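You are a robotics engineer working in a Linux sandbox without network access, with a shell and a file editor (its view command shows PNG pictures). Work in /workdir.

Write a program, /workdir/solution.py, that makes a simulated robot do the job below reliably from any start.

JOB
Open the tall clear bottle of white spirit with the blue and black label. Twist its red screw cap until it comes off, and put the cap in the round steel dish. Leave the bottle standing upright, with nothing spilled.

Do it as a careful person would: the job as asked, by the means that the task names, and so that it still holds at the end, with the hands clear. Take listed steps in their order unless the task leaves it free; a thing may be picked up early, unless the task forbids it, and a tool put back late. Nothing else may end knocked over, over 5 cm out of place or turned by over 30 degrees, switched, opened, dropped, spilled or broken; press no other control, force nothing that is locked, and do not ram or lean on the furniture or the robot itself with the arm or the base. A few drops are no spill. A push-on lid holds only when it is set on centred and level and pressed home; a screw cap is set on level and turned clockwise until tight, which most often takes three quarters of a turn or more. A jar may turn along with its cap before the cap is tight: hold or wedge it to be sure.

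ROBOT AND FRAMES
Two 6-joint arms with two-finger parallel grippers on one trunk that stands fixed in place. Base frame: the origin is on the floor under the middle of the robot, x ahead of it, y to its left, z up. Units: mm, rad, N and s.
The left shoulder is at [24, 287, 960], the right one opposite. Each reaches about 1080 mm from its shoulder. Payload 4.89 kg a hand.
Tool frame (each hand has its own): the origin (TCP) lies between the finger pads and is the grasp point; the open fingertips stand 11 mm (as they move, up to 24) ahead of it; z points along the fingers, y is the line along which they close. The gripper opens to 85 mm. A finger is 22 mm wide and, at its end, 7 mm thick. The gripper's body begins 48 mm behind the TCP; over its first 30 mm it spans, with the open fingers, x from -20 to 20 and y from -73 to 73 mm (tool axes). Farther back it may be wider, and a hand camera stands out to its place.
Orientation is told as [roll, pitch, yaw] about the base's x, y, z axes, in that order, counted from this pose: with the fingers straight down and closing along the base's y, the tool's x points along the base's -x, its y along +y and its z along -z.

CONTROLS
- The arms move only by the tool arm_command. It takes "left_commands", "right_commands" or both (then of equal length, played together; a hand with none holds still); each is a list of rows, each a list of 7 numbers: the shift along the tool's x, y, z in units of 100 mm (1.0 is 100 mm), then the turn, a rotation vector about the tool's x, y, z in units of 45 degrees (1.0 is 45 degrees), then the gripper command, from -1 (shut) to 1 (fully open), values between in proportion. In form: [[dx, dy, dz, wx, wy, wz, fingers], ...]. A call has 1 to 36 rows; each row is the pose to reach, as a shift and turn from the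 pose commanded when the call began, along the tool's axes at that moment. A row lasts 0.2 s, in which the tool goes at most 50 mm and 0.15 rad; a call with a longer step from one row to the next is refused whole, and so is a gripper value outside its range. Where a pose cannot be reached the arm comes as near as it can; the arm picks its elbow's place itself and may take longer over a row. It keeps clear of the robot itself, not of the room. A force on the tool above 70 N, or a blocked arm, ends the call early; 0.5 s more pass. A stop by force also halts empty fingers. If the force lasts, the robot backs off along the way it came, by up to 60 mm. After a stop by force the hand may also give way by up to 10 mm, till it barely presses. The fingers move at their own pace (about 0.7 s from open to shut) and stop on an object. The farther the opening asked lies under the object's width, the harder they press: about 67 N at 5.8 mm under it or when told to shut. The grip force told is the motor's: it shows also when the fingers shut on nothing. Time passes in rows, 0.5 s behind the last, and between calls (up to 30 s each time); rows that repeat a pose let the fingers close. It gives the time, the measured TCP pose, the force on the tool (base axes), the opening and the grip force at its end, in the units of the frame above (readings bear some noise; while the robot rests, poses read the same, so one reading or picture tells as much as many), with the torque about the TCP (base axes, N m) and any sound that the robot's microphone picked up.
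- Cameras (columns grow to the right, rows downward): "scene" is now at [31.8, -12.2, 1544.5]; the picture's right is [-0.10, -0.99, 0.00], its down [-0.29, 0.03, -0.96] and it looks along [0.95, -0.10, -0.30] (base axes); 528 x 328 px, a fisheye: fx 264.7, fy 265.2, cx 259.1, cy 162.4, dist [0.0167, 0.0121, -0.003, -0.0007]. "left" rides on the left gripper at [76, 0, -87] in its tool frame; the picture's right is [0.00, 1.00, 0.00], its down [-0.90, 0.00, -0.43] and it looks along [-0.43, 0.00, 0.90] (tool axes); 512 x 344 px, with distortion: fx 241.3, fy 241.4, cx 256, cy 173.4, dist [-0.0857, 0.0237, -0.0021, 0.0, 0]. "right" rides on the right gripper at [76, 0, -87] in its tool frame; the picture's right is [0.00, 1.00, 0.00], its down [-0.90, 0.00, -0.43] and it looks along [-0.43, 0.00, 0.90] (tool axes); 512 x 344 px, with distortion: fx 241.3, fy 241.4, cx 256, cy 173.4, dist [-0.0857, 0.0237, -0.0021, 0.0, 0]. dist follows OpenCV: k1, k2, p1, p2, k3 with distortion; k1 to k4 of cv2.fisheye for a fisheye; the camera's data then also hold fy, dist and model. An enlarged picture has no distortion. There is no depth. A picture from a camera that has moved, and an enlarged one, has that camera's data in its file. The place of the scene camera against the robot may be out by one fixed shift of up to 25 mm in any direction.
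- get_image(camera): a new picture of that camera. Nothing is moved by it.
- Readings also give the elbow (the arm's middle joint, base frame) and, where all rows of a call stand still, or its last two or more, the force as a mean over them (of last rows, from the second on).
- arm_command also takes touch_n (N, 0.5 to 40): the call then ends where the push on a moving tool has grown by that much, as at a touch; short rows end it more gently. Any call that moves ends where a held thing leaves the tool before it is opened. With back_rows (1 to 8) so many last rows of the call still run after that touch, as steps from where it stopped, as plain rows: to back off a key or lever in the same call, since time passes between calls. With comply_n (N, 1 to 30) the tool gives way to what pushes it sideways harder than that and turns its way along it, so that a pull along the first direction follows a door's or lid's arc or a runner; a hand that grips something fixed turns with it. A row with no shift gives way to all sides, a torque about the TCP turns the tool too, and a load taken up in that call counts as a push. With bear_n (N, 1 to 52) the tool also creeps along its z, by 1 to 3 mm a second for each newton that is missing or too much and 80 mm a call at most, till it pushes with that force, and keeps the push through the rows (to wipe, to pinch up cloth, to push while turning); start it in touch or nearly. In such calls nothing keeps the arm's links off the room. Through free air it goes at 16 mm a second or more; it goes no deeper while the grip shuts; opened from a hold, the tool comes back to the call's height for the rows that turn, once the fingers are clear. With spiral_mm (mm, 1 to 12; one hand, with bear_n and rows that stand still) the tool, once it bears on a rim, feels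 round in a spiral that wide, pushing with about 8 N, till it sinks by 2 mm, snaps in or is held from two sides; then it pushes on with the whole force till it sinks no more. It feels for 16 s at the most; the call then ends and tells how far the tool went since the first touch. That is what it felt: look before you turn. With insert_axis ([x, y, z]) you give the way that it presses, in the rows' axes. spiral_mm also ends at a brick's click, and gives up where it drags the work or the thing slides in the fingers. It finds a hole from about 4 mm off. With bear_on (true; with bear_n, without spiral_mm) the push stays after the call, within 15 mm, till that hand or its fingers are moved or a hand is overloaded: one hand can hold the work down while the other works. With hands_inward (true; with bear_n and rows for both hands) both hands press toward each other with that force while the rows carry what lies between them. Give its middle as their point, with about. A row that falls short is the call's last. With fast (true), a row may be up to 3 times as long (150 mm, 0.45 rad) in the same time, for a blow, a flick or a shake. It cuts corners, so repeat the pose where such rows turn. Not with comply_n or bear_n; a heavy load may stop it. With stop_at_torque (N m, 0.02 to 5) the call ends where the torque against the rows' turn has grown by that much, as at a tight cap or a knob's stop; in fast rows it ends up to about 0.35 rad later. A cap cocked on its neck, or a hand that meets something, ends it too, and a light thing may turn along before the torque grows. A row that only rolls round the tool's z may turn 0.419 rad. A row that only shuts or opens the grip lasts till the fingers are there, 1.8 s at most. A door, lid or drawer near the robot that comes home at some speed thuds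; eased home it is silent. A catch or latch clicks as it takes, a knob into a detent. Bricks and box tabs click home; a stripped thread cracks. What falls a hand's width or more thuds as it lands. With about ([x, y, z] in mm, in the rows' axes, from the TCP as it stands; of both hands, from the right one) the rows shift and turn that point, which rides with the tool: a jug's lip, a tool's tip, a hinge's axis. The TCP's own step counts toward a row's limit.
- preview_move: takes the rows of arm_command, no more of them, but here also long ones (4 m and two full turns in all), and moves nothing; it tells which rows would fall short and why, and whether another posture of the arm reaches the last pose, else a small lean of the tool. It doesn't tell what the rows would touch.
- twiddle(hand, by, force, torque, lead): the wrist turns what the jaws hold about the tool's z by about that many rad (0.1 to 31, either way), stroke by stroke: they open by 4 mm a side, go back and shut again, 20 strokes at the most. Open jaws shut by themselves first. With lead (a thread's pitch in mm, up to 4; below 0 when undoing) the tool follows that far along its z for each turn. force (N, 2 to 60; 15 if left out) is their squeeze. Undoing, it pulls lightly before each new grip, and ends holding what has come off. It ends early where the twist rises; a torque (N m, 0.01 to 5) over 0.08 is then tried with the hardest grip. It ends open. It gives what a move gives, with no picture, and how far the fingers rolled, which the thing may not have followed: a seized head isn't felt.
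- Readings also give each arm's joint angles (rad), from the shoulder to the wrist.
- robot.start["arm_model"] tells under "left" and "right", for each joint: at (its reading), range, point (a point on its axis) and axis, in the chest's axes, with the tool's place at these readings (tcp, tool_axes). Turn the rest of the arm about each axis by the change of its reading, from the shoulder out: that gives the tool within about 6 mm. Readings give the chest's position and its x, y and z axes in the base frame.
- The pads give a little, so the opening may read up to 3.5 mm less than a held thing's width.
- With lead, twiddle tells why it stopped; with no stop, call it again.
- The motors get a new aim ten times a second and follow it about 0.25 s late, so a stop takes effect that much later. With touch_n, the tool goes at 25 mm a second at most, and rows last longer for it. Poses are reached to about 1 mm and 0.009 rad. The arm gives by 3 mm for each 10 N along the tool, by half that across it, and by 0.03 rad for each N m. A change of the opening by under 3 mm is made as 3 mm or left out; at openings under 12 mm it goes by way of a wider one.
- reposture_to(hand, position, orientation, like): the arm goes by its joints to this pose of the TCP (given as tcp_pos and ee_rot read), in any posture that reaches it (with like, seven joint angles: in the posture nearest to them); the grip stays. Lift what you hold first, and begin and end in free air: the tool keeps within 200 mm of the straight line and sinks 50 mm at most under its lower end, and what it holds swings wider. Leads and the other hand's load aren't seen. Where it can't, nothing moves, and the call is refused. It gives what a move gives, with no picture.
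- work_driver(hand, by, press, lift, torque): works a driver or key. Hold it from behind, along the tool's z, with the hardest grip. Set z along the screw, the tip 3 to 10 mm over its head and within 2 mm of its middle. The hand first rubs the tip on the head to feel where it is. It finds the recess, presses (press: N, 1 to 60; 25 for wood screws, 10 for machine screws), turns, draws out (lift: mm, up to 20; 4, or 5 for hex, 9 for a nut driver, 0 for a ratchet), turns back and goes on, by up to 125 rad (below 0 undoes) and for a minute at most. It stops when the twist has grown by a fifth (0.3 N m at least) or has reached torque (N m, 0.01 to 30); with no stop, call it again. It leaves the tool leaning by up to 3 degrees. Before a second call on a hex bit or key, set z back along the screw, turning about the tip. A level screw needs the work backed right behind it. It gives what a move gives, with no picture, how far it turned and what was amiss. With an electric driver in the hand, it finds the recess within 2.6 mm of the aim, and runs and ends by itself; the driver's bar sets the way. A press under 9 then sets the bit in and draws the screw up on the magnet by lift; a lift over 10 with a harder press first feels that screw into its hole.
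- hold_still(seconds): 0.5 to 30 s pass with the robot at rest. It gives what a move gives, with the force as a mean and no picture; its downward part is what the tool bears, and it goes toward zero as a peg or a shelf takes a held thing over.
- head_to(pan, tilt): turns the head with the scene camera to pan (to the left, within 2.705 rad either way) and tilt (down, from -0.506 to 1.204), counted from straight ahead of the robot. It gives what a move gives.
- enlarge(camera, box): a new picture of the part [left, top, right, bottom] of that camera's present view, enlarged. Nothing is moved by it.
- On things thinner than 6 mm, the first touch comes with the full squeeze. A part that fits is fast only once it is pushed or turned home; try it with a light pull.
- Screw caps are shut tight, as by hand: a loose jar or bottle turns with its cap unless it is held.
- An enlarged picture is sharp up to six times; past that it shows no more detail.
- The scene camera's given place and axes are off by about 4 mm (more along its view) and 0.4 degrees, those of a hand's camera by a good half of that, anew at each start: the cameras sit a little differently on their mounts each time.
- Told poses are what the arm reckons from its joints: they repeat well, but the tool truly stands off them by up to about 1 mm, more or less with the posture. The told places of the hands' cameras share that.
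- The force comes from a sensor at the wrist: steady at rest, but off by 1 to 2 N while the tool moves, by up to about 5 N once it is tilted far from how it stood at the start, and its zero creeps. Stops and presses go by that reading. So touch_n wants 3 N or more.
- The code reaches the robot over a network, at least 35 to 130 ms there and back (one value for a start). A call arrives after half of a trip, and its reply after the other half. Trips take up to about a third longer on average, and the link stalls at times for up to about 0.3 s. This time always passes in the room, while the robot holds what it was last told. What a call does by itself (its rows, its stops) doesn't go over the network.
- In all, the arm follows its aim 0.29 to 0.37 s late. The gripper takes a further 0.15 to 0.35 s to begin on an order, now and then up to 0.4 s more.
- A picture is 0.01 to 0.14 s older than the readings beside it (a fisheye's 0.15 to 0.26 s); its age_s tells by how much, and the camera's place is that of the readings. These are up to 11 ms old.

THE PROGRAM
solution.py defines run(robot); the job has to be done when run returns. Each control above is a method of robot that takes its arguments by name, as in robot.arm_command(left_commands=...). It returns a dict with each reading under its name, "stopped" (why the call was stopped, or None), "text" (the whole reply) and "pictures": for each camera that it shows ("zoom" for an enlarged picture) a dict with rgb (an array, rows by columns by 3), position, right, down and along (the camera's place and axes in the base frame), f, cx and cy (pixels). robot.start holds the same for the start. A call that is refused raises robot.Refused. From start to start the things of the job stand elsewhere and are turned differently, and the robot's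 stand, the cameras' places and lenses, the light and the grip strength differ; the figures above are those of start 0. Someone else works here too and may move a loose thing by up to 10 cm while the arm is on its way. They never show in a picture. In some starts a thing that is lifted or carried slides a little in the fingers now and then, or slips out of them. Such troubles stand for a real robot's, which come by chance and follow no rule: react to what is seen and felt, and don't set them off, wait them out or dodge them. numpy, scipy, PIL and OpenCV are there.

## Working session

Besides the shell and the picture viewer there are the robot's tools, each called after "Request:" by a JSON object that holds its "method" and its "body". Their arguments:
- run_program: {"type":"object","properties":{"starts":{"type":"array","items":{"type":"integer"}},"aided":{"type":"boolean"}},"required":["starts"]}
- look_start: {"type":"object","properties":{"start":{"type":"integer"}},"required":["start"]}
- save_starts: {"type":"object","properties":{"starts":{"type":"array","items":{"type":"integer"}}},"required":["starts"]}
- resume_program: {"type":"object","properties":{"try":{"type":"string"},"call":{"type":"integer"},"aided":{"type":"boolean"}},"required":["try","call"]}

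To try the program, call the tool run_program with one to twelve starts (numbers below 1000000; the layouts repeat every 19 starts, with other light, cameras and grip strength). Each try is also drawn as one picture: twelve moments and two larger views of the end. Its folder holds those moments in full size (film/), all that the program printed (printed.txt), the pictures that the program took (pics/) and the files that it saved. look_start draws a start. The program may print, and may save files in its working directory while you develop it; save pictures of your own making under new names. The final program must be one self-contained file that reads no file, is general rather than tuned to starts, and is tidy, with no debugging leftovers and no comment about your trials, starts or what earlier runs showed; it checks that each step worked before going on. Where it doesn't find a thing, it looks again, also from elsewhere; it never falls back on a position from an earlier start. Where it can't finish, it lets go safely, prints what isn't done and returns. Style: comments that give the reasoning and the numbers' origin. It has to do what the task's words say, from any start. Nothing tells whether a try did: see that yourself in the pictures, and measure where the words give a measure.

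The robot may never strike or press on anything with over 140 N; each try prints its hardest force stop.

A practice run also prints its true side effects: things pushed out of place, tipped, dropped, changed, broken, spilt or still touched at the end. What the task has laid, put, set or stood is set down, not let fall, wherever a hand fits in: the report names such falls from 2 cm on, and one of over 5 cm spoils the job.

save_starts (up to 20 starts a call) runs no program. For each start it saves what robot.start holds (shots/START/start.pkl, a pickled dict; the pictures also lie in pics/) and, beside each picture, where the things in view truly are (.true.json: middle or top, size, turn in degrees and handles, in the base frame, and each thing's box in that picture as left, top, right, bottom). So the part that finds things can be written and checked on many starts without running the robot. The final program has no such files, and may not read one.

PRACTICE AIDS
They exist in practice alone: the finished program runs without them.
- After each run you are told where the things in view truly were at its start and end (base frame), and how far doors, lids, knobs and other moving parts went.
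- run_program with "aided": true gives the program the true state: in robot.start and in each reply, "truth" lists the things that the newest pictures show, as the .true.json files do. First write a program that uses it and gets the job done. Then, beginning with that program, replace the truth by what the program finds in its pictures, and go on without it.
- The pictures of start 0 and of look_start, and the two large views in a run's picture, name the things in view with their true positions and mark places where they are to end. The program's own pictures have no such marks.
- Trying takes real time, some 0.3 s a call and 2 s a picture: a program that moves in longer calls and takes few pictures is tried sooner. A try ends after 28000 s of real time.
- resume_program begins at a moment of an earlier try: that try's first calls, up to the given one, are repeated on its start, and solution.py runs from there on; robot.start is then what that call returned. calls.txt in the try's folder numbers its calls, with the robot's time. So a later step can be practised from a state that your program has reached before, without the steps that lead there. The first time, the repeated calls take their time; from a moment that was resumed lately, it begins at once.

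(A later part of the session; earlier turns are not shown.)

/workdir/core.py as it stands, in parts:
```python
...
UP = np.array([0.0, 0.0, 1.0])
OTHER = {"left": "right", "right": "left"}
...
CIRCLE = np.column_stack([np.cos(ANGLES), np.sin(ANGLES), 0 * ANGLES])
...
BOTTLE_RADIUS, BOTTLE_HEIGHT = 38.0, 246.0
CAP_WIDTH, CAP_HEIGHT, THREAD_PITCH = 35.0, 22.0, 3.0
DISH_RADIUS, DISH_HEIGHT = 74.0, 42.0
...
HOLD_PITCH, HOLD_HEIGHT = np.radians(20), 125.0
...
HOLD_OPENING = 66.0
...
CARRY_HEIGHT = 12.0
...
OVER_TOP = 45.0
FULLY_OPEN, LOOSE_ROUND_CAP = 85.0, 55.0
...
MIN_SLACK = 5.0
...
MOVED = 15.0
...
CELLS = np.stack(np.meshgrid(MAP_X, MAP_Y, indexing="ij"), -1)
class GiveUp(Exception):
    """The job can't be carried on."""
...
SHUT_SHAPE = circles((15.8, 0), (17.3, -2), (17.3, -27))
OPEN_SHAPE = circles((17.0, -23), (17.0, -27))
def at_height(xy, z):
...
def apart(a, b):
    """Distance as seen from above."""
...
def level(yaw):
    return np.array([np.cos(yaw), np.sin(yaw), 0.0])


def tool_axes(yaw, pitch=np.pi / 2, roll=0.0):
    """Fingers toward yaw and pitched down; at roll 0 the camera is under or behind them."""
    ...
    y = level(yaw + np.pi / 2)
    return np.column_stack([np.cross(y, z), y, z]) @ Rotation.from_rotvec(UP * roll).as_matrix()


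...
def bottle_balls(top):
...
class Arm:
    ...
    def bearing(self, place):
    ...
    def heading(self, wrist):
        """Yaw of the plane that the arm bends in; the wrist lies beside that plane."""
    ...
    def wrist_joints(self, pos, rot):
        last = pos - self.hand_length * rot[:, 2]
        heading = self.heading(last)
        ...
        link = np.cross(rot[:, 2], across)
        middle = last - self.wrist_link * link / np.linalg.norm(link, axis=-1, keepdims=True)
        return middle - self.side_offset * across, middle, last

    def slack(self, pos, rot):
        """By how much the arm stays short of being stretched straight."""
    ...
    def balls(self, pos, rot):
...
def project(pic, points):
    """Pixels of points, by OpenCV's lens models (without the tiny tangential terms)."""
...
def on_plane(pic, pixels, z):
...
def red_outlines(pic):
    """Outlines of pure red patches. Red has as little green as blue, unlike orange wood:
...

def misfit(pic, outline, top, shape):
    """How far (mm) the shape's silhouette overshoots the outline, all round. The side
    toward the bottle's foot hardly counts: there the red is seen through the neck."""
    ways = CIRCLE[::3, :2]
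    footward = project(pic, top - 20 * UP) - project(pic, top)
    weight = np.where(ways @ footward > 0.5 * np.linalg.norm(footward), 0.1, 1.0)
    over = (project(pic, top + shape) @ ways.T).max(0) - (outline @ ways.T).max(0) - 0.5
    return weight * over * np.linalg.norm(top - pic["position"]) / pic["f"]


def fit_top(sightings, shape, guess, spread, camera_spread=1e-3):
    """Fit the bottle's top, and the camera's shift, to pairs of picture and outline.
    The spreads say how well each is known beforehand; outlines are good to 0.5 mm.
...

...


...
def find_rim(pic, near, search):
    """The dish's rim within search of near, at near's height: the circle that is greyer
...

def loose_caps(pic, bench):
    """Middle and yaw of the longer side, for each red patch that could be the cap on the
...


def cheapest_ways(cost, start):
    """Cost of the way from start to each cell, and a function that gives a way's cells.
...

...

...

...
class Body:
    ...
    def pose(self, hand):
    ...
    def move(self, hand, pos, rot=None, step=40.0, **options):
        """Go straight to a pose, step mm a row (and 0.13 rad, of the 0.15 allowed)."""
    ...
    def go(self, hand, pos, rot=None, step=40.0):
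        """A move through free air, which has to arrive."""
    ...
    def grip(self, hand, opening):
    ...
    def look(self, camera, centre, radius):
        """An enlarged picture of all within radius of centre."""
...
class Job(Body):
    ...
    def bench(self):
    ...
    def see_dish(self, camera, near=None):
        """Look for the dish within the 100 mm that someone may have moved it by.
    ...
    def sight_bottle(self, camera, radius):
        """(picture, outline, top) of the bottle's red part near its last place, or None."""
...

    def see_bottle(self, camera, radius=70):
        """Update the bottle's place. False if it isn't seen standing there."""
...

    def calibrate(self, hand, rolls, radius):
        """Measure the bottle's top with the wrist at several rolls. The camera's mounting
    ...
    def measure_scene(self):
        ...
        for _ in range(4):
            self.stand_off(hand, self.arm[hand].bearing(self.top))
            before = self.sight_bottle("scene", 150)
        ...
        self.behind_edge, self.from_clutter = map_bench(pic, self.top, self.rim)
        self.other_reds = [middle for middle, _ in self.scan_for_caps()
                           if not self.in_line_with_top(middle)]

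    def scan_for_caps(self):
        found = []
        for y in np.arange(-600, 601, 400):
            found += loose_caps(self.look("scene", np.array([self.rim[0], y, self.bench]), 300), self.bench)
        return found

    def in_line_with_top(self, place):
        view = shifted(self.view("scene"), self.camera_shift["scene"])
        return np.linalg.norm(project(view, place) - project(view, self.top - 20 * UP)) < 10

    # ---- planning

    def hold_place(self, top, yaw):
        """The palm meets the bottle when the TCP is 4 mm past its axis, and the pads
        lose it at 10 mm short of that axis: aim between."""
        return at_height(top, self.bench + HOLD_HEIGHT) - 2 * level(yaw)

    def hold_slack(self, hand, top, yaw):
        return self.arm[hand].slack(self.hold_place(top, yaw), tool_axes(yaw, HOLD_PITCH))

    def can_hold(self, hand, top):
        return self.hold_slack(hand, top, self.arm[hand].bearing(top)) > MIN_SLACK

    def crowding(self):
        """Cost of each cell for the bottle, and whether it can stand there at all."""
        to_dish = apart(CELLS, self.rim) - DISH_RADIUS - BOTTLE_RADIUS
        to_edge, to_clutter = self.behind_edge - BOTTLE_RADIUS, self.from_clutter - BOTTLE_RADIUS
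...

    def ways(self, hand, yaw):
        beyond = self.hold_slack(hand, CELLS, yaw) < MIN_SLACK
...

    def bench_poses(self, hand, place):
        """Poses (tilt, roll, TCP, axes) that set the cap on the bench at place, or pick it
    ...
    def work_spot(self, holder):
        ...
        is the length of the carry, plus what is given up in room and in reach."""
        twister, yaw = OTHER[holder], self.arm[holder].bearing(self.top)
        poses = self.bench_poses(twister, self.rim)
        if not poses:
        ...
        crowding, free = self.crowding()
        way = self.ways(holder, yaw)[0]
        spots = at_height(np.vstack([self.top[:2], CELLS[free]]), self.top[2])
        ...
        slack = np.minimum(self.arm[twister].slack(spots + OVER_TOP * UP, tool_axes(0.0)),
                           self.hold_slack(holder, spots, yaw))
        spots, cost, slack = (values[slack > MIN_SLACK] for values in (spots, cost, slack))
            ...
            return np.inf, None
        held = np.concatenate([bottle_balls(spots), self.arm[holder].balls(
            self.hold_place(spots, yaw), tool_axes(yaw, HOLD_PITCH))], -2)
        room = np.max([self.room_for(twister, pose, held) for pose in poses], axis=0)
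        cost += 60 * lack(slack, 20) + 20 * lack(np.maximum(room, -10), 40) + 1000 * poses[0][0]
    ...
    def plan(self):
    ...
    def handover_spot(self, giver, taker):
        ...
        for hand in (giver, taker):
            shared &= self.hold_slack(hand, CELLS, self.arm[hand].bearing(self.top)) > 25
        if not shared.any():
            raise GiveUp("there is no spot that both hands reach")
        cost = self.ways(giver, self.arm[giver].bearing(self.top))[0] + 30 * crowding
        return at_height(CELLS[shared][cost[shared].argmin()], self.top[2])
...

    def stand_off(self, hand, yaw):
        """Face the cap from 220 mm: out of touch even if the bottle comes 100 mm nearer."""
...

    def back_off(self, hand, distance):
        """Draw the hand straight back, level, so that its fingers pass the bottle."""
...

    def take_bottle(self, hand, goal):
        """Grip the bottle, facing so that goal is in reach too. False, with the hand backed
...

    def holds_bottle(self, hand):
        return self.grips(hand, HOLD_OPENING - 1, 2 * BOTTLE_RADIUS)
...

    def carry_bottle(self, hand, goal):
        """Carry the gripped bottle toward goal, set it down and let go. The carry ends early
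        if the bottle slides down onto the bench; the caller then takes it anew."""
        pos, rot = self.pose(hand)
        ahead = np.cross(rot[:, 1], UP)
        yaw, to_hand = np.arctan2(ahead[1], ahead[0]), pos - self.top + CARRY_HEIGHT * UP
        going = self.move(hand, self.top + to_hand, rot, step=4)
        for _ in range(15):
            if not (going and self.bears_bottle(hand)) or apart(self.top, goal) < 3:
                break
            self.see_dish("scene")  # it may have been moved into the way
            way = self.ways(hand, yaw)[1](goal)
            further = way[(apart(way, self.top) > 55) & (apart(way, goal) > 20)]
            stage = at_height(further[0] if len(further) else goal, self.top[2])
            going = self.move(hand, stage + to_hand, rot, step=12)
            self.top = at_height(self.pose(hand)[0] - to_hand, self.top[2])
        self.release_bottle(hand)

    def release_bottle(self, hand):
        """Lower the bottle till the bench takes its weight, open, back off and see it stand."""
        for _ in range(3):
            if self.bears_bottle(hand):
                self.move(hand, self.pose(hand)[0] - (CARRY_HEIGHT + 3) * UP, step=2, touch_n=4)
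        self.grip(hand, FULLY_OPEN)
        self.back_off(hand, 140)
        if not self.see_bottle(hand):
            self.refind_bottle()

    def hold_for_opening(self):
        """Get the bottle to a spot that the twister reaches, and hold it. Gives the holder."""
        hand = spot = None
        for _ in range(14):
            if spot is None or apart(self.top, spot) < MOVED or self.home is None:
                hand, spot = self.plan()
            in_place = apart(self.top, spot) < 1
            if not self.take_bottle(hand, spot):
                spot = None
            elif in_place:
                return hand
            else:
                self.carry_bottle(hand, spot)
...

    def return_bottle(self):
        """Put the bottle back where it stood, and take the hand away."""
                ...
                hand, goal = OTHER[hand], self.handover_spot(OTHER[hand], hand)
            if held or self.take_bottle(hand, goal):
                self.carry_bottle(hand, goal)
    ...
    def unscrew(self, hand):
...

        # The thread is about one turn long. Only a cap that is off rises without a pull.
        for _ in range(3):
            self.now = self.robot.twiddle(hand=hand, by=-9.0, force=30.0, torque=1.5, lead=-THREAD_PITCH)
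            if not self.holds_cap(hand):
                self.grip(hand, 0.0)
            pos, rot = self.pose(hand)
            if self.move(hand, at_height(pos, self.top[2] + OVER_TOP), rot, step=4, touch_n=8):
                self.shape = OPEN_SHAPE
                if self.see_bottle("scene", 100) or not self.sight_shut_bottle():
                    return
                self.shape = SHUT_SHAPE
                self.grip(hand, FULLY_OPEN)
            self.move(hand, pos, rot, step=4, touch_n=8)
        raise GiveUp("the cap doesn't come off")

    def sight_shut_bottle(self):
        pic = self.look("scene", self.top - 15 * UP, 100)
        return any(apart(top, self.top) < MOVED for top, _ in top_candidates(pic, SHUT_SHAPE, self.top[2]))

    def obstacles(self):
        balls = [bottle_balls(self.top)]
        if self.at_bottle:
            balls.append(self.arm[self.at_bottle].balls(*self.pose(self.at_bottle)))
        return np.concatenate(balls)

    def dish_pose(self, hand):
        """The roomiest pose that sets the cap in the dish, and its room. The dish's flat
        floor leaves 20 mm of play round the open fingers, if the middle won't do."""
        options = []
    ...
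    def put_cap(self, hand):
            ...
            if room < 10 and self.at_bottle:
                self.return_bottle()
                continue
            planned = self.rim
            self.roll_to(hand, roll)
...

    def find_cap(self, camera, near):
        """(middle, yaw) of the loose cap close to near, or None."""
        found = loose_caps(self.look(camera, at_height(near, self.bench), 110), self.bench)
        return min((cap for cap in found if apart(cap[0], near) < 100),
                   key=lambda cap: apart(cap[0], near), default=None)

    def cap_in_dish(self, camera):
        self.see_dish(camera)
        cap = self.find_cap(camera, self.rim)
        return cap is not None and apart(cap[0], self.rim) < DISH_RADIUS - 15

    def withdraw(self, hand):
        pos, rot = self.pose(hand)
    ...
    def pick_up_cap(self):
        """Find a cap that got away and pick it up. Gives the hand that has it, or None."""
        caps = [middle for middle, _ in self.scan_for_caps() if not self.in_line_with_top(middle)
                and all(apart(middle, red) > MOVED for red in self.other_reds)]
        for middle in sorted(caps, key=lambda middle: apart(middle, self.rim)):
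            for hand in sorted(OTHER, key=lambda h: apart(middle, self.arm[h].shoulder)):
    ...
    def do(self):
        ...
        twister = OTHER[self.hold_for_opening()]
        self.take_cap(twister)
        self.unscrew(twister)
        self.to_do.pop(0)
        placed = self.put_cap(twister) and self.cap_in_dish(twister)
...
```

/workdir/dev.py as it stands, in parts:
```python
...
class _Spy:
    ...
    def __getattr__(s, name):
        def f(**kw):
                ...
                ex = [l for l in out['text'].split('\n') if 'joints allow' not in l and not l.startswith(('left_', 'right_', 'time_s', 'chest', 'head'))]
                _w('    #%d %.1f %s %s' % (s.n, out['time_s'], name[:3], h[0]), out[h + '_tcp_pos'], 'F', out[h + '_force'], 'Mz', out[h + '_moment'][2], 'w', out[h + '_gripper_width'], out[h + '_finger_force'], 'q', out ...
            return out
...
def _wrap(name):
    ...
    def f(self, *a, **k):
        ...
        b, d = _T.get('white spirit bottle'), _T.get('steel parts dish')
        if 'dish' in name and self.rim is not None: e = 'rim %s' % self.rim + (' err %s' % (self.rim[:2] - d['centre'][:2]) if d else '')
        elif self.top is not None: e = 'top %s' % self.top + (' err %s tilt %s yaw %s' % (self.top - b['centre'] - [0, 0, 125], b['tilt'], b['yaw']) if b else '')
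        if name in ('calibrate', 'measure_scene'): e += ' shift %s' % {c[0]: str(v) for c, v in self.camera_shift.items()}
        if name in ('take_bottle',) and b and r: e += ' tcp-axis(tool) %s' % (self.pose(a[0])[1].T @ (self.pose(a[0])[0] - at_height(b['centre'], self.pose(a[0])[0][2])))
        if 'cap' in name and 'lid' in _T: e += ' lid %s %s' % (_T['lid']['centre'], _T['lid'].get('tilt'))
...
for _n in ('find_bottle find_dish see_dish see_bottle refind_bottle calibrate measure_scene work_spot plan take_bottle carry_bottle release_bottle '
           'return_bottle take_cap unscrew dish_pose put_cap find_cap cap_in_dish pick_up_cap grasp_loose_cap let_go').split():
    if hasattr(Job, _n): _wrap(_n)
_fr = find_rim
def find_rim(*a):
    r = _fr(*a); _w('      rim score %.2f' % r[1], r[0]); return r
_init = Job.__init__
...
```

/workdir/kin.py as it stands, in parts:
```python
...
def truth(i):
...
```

View /workdir/m.png

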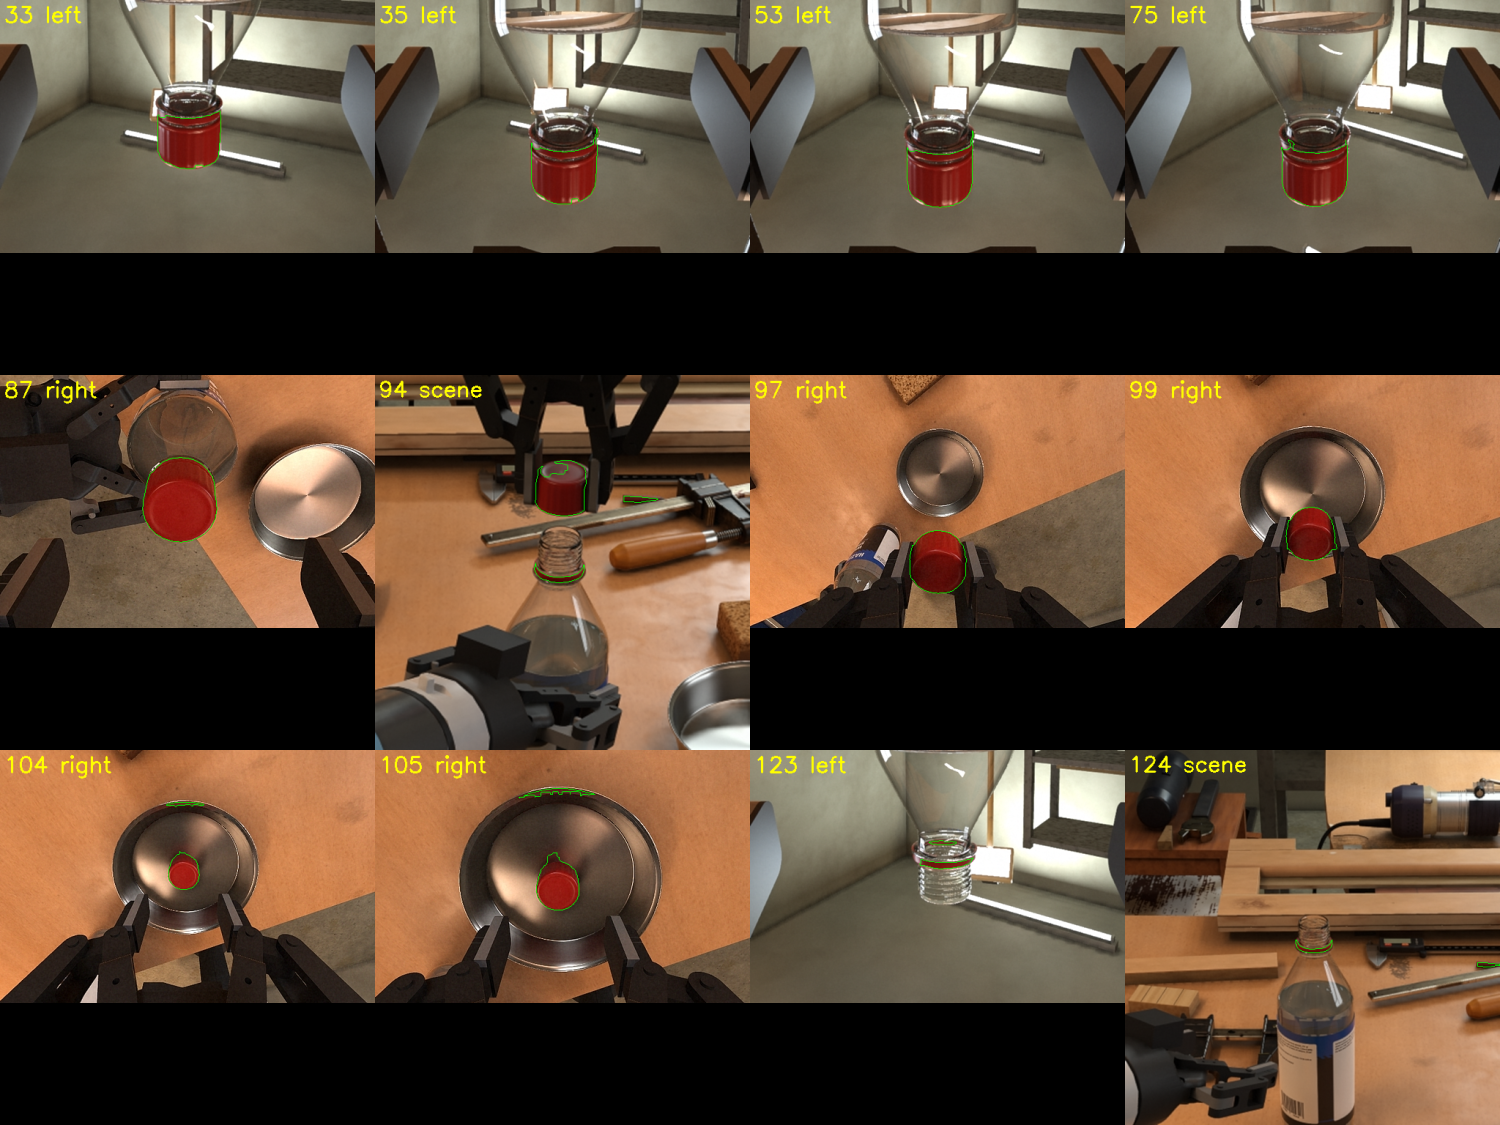

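```bash
cd /workdir && cp core.py core_v1.py && python3 - <<'EOF'
s=open('core.py').read()
def rep(a,b,n=1):
    global s
    assert s.count(a)>=1,a
    assert n!=1 or s.count(a)==1,(s.count(a),a)
    s=s.replace(a,b)
def between(a,b,new):
    global s
    i=s.index(a); j=s.index(b,i); s=s[:i]+new+s[j:]

# vectorised yaw
rep("    return np.array([np.cos(yaw), np.sin(yaw), 0.0])","    return np.stack([np.cos(yaw), np.sin(yaw), 0.0 * yaw], -1)")
rep("return np.column_stack([np.cross(y, z), y, z]) @ Rotation","return np.stack([np.cross(y, z), y, z], -1) @ Rotation")
between("        last = pos - self.hand_length * rot[:, 2]","        middle = last -",'''        last = pos - self.hand_length * rot[..., 2]
        across = level(self.heading(last) + np.pi / 2)
        link = np.cross(rot[..., 2], across)
''')

# ring weighting
between("def misfit(","def fit_top(",'''def misfit(pic, outline, top, shape):
    """How far (mm) the shape's silhouette overshoots the outline, all round. The side
    where the red is seen through the neck hardly counts: that is the cap's lower side,
    and the far side of the bare ring, which shows uppermost to the scene camera."""
    ways = CIRCLE[::3, :2]
    unsure = project(pic, top + (20 if shape is OPEN_SHAPE else -20) * UP) - project(pic, top)
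    weight = np.where(ways @ unsure > 0.5 * np.linalg.norm(unsure), 0.1, 1.0)
    over = (project(pic, top + shape) @ ways.T).max(0) - (outline @ ways.T).max(0) - 0.5
    return weight * over * np.linalg.norm(top - pic["position"]) / pic["f"]


''')

between("def loose_caps(","def cheapest_ways(",'''def loose_caps(pic, ground):
    """The place of each red patch that could be the cap, resting at the height ground:
    35 mm across if it stands, 35 by 22 if it lies, longer when seen at a slant."""
    found = []
    for outline in red_outlines(pic):
        points = on_plane(pic, outline, ground + 13)[:, :2].astype(np.float32)
        middle, sides, _ = cv2.minAreaRect(points)
        if 18 < min(sides) < 48 and 30 < max(sides) < 68:
            found.append(at_height(middle, ground))
    return found


''')

between("    def see_bottle(","    def calibrate(",'''    def see_bottle(self, hand=None, radius=70):
        """Update the bottle's place; False if it isn't seen standing near there. The scene
        camera looks down on the cap and the holder's up at it, so together they tell its
        range best. From below, the bare ring is hidden by the neck's flange."""
        cameras = ["scene"] + ([hand] if hand and self.shape is SHUT_SHAPE else [])
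        sightings = [self.sight_bottle(camera, radius) for camera in cameras]
        sightings = [seen for seen in sightings if seen]
        if not sightings:
            return False
        newest = sightings[-1][2]
        if self.height_known:
            agreeing = [seen[:2] for seen in sightings if apart(seen[2], newest) < MOVED]
            newest = fit_top(agreeing, self.shape, at_height(newest, self.top[2]), (50, 50, 1e-3))[0]
        self.top = newest
        return True

    def refind_bottle(self):
        """Search as far as the bottle may have been moved; then again, with the arm aside."""
        if not self.see_bottle(self.at_bottle, 170):
            self.leave_bottle()
            if not self.see_bottle(None, 170):
                raise GiveUp("the bottle isn't seen standing upright")

''')
rep("self.stand_off(hand, self.arm[hand].bearing(self.top))","self.stand_off(hand)")
rep('''        self.other_reds = [middle for middle, _ in self.scan_for_caps()
                           if not self.in_line_with_top(middle)]
''','''        self.other_reds = self.scan_for_caps()
''')
between("    def scan_for_caps(","    def crowding(",'''    def scan_for_caps(self):
        """Places of all on the bench that looks like the cap, bar the bottle's own top."""
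        found = []
        for y in np.arange(-600, 601, 400):
            pic = self.look("scene", np.array([self.rim[0], y, self.bench]), 300)
            top = on_plane(pic, project(pic, self.top - 20 * UP), self.bench)
            found += [cap for cap in loose_caps(pic, self.bench) if apart(cap, top) > 60]
        return found

    # ---- planning

    def hold_pose(self, hand, top, back=0.0, rise=0.0):
        """The holder's pose at the bottle, facing away from its shoulder. The palm meets the
        bottle when the TCP is 4 mm past its axis, and the pads lose it at 10 mm short of
        that axis: aim between."""
        yaw = self.arm[hand].bearing(top)
        place = at_height(top, self.bench + HOLD_HEIGHT + rise) - (2 + back) * level(yaw)
        return place, tool_axes(yaw, HOLD_PITCH)

    def hold_slack(self, hand, top):
        return self.arm[hand].slack(*self.hold_pose(hand, top))

    def can_hold(self, hand, top):
        return self.hold_slack(hand, top) > MIN_SLACK

''')
between("    def ways(","    def bench_poses(",'''    def ways(self, hand):
        return cheapest_ways(1 + self.crowding()[0] + 200 * ~self.can_hold(hand, CELLS), self.top)

''')
rep("        twister, yaw = OTHER[holder], self.arm[holder].bearing(self.top)\n","        twister = OTHER[holder]\n")
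rep("way = self.ways(holder, yaw)[0]","way = self.ways(holder)[0]")
rep("self.hold_slack(holder, spots, yaw))","self.hold_slack(holder, spots))")
rep('''        held = np.concatenate([bottle_balls(spots), self.arm[holder].balls(
            self.hold_place(spots, yaw), tool_axes(yaw, HOLD_PITCH))], -2)
''','''        held = np.concatenate([bottle_balls(spots),
                               self.arm[holder].balls(*self.hold_pose(holder, spots))], -2)
''')
rep("shared &= self.hold_slack(hand, CELLS, self.arm[hand].bearing(self.top)) > 25","shared &= self.hold_slack(hand, CELLS) > 25")
rep("cost = self.ways(giver, self.arm[giver].bearing(self.top))[0] + 30 * crowding","cost = self.ways(giver)[0] + 30 * crowding")

between("    def stand_off(","    def back_off(",'''    def stand_off(self, hand):
        """Face the cap from 220 mm: out of touch even if the bottle comes 100 mm nearer."""
        if self.at_bottle != hand:
            self.leave_bottle()
        self.at_bottle = hand
        self.go(hand, *self.hold_pose(hand, self.top, 220, BOTTLE_HEIGHT - HOLD_HEIGHT + 10))

''')
between("    def take_bottle(","    def holds_bottle(",'''    def take_bottle(self, hand):
        """Grip the bottle. False, with the hand backed off and the bottle found anew, if it
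        turns out to stand elsewhere."""
        planned = self.top
        if self.at_bottle != hand:
            self.stand_off(hand)
        there = True
        if hand not in self.calibrated and self.shape is SHUT_SHAPE:
            there = self.calibrate(hand, (1.5, -1.5, 0.0), 90)

        # The bottle tips at a touch too light to feel, and falls once pushed by 55 mm. So the
        # hand comes in shorter steps than that and looks after each, riding high enough to
        # see the cap until the last stretch.
        for back, rise in ((160, 45), (115, 45), (70, 45), (35, 10), (0, 0)):
            if there and apart(self.top, planned) < MOVED:
                pace = {"step": 25} if back > 35 else {"step": 5, "touch_n": 6}
                there = self.move(hand, *self.hold_pose(hand, self.top, back, rise), **pace)
                there = there and self.see_bottle(hand if back > 35 else None)
        if there and apart(self.top, planned) < MOVED:
            self.empty_force = self.now[hand + "_force"][2]
            self.grip(hand, HOLD_OPENING)
            if self.holds_bottle(hand):
                if self.home is None:
                    self.home = self.top
                return True
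            self.grip(hand, FULLY_OPEN)
        self.back_off(hand, max(160 - apart(self.pose(hand)[0], planned), 20))
        self.refind_bottle()
        return False

''')
between("    def carry_bottle(","    def return_bottle(",'''    def carry_bottle(self, hand, goal):
        """Carry the gripped bottle toward goal, set it down and let go. A change of the load
        stops the hand. If the bottle has slid down onto the bench, the carry ends there,
        and the caller takes it anew."""
        self.move(hand, self.pose(hand)[0] + CARRY_HEIGHT * UP, step=4)
        stops = 0
        while stops < 3 and self.bears_bottle(hand) and apart(self.top, goal) > 3:
            self.see_dish("scene")  # it may have been moved into the way
            way, before = self.ways(hand)[1](goal), self.top
            further = way[(apart(way, self.top) > 55) & (apart(way, goal) > 20)]
            stage = further[0] if len(further) else goal
            went = self.move(hand, *self.hold_pose(hand, stage, rise=CARRY_HEIGHT), step=5, touch_n=4)
            pos, rot = self.pose(hand)
            self.top = at_height(pos + 2 * rot[:, 2], self.top[2])
            stops += not went or apart(self.top, before) < 3
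        self.release_bottle(hand)

    def release_bottle(self, hand):
        """Lower the bottle till the bench takes its weight, open, back off and see it stand."""
        for _ in range(3):
            if self.bears_bottle(hand):
                self.move(hand, self.pose(hand)[0] - (CARRY_HEIGHT + 3) * UP, step=2, touch_n=4)
        self.grip(hand, FULLY_OPEN)
        self.back_off(hand, 140)
        if not self.see_bottle(hand):
            self.refind_bottle()

    def hold_for_opening(self):
        """Get the bottle to a spot that the twister reaches, and hold it. Gives the holder.
        After a carry it is gripped afresh, so that it stands square on the bench."""
        for _ in range(14):
            self.see_dish("scene")
            hand, spot = self.plan()
            in_place = apart(self.top, spot) < 1
            if self.take_bottle(hand):
                if in_place:
                    return hand
                self.carry_bottle(hand, spot)
        raise GiveUp("got no hold of the bottle")

''')
rep("if held or self.take_bottle(hand, goal):","if held or self.take_bottle(hand):")

between("        # The thread is about one turn long.","    def obstacles(",'''        # The thread is about one turn long. Only a cap that is off rises without a pull.
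        for _ in range(3):
            self.now = self.robot.twiddle(hand=hand, by=-9.0, force=30.0, torque=1.5, lead=-THREAD_PITCH)
            if not self.holds_cap(hand):
                self.grip(hand, 0.0)
            pos, rot = self.pose(hand)
            rose = self.move(hand, at_height(pos, self.top[2] + OVER_TOP), rot, step=4, touch_n=8)
            if rose or not self.holds_cap(hand):
                return
            self.move(hand, pos, rot, step=4, touch_n=8)
        raise GiveUp("the cap doesn't come off")

    def open_bottle(self, hand):
        """Get the cap off. If the fingers come away empty, see whether it still sits there."""
        for _ in range(3):
            self.take_cap(hand)
            self.unscrew(hand)
            if not self.holds_cap(hand):
                self.grip(hand, FULLY_OPEN)
                self.go(hand, self.top + OVER_TOP * UP)
                caps = loose_caps(self.look(hand, self.top, 60), self.top[2] - CAP_HEIGHT + 5)
                if any(apart(cap, self.top) < MOVED for cap in caps):
                    continue
            self.shape = OPEN_SHAPE
            return
        raise GiveUp("the cap stays on the neck")

''')
between("    def find_cap(","    def withdraw(",'''    def find_cap(self, camera, near):
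        """The place of the loose cap close to near, or None."""
        found = loose_caps(self.look(camera, at_height(near, self.bench), 110), self.bench)
        return min((cap for cap in found if apart(cap, near) < 100),
                   key=lambda cap: apart(cap, near), default=None)

    def cap_in_dish(self, camera):
        self.see_dish(camera)
        cap = self.find_cap(camera, self.rim)
        return cap is not None and apart(cap, self.rim) < DISH_RADIUS - 15

''')
rep('''        caps = [middle for middle, _ in self.scan_for_caps() if not self.in_line_with_top(middle)
                and all(apart(middle, red) > MOVED for red in self.other_reds)]
''','''        caps = [cap for cap in self.scan_for_caps()
                if all(apart(cap, red) > MOVED for red in self.other_reds)]
''')
rep('''        self.take_cap(twister)
        self.unscrew(twister)
''','''        self.open_bottle(twister)
''')
rep('''        self.return_bottle()
        for _ in range(4):''','''        self.return_bottle()
        self.cap_in_dish("scene")
        for _ in range(4):''')
open('core.py','w').write(s)
d=open('dev.py').read()
d=d.replace("return_bottle take_cap","return_bottle open_bottle take_cap").replace("if name in ('take_bottle',)","if name == 'take_bottle'")
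d=d.replace("def find_rim(*a):\n    r = _fr(*a); _w('      rim score %.2f' % r[1], r[0]); return r","_rs = [0]\ndef find_rim(*a):\n    r = _fr(*a); _rs[0] = r[1]; return r")
d=d.replace("e = 'rim %s' % self.rim +","e = 'score %.2f rim %s' % (_rs[0], self.rim) +")
d=d.replace("[e[:110] for e in ex] or ''","[e.replace('the force on the tool changed by as much as was asked; the commanded pose', 'TOUCH')[:90] for e in ex] or ''")
open('dev.py','w').write(d)
EOF
cat core.py dev.py > solution.py; python3 - <<'EOF'
import sys; sys.path.insert(0,'/workdir')
from core import *
import kin,time
np.set_printoptions(precision=0,suppress=True,linewidth=200)
class R: pass
for i in range(19):
    r=R(); r.start=kin.load(i); j=Job(r); T=kin.truth(i)
    j.top=np.array(T['white spirit bottle']['centre'])+[0,0,125.]; j.rim=at_height(T['steel parts dish']['centre'],842)
    ed={4:665,11:665,8:762,17:762,12:712}.get(i,712); j.behind_edge=CELLS[...,0]-ed; j.from_clutter=j.behind_edge*0+100
    print(i,j.top[:2],j.rim[:2],[(h[0],'%.0f'%w[0],None if w[1] is None else str(w[1][:2])) for h in OTHER if j.can_hold(h,j.top) for w in [j.work_spot(h)]])
EOF
```

```text
0 [766. -44.] [ 825. -230.] [('l', '0', '[766. -44.]'), ('r', '1410', '[780.  30.]')]
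1 [848. 130.] [ 823. -143.] [('l', '545', '[770.   0.]'), ('r', '882', '[780. 370.]')]
2 [920.  48.] [ 865. -221.] [('l', '468', '[780. -30.]'), ('r', '1445', '[810. 100.]')]
3 [858. 132.] [ 794. -482.] [('l', '485', '[780. -30.]'), ('r', 'inf', None)]
4 [ 909. -102.] [748.  32.] [('l', '892', '[ 750. -220.]'), ('r', '1098', '[830. 170.]')]
5 [ 998. -101.] [ 810. -184.] [('l', '545', '[780. -30.]'), ('r', '1412', '[780.  30.]')]
6 [961.  75.] [ 815. -131.] [('l', '680', '[770.  10.]'), ('r', '1060', '[770. 390.]')]
7 [808.  15.] [ 826. -364.] [('l', '357', '[780. -30.]'), ('r', 'inf', None)]
8 [885.  79.] [ 884. -386.] [('l', '539', '[ 830. -140.]'), ('r', 'inf', None)]
9 [831. 148.] [ 848. -228.] [('l', '498', '[780. -30.]'), ('r', '1026', '[831. 148.]')]
10 [822. 148.] [800. -54.] [('l', '1262', '[ 850. -210.]'), ('r', '500', '[822. 148.]')]
11 [725.  42.] [ 813. -270.] [('l', '0', '[725.  42.]'), ('r', '1024', '[725.  42.]')]
12 [ 905. -140.] [ 889. -462.] [('l', '373', '[ 830. -150.]'), ('r', 'inf', None)]
13 [1019.  -23.] [ 863. -239.] [('l', '534', '[800. -80.]'), ('r', 'inf', None)]
14 [801. 149.] [ 854. -325.] [('l', '491', '[780. -30.]'), ('r', 'inf', None)]
15 [1013.  -83.] [ 804. -108.] [('l', '1042', '[ 860. -260.]'), ('r', '1241', '[800.  70.]')]
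16 [813. -68.] [ 831. -328.] [('l', '123', '[813. -68.]'), ('r', 'inf', None)]
17 [980.  82.] [ 853. -387.] [('l', '577', '[ 830. -140.]'), ('r', 'inf', None)]
18 [914. -47.] [ 868. -375.] [('l', '412', '[ 810. -100.]'), ('r', 'inf', None)]
```

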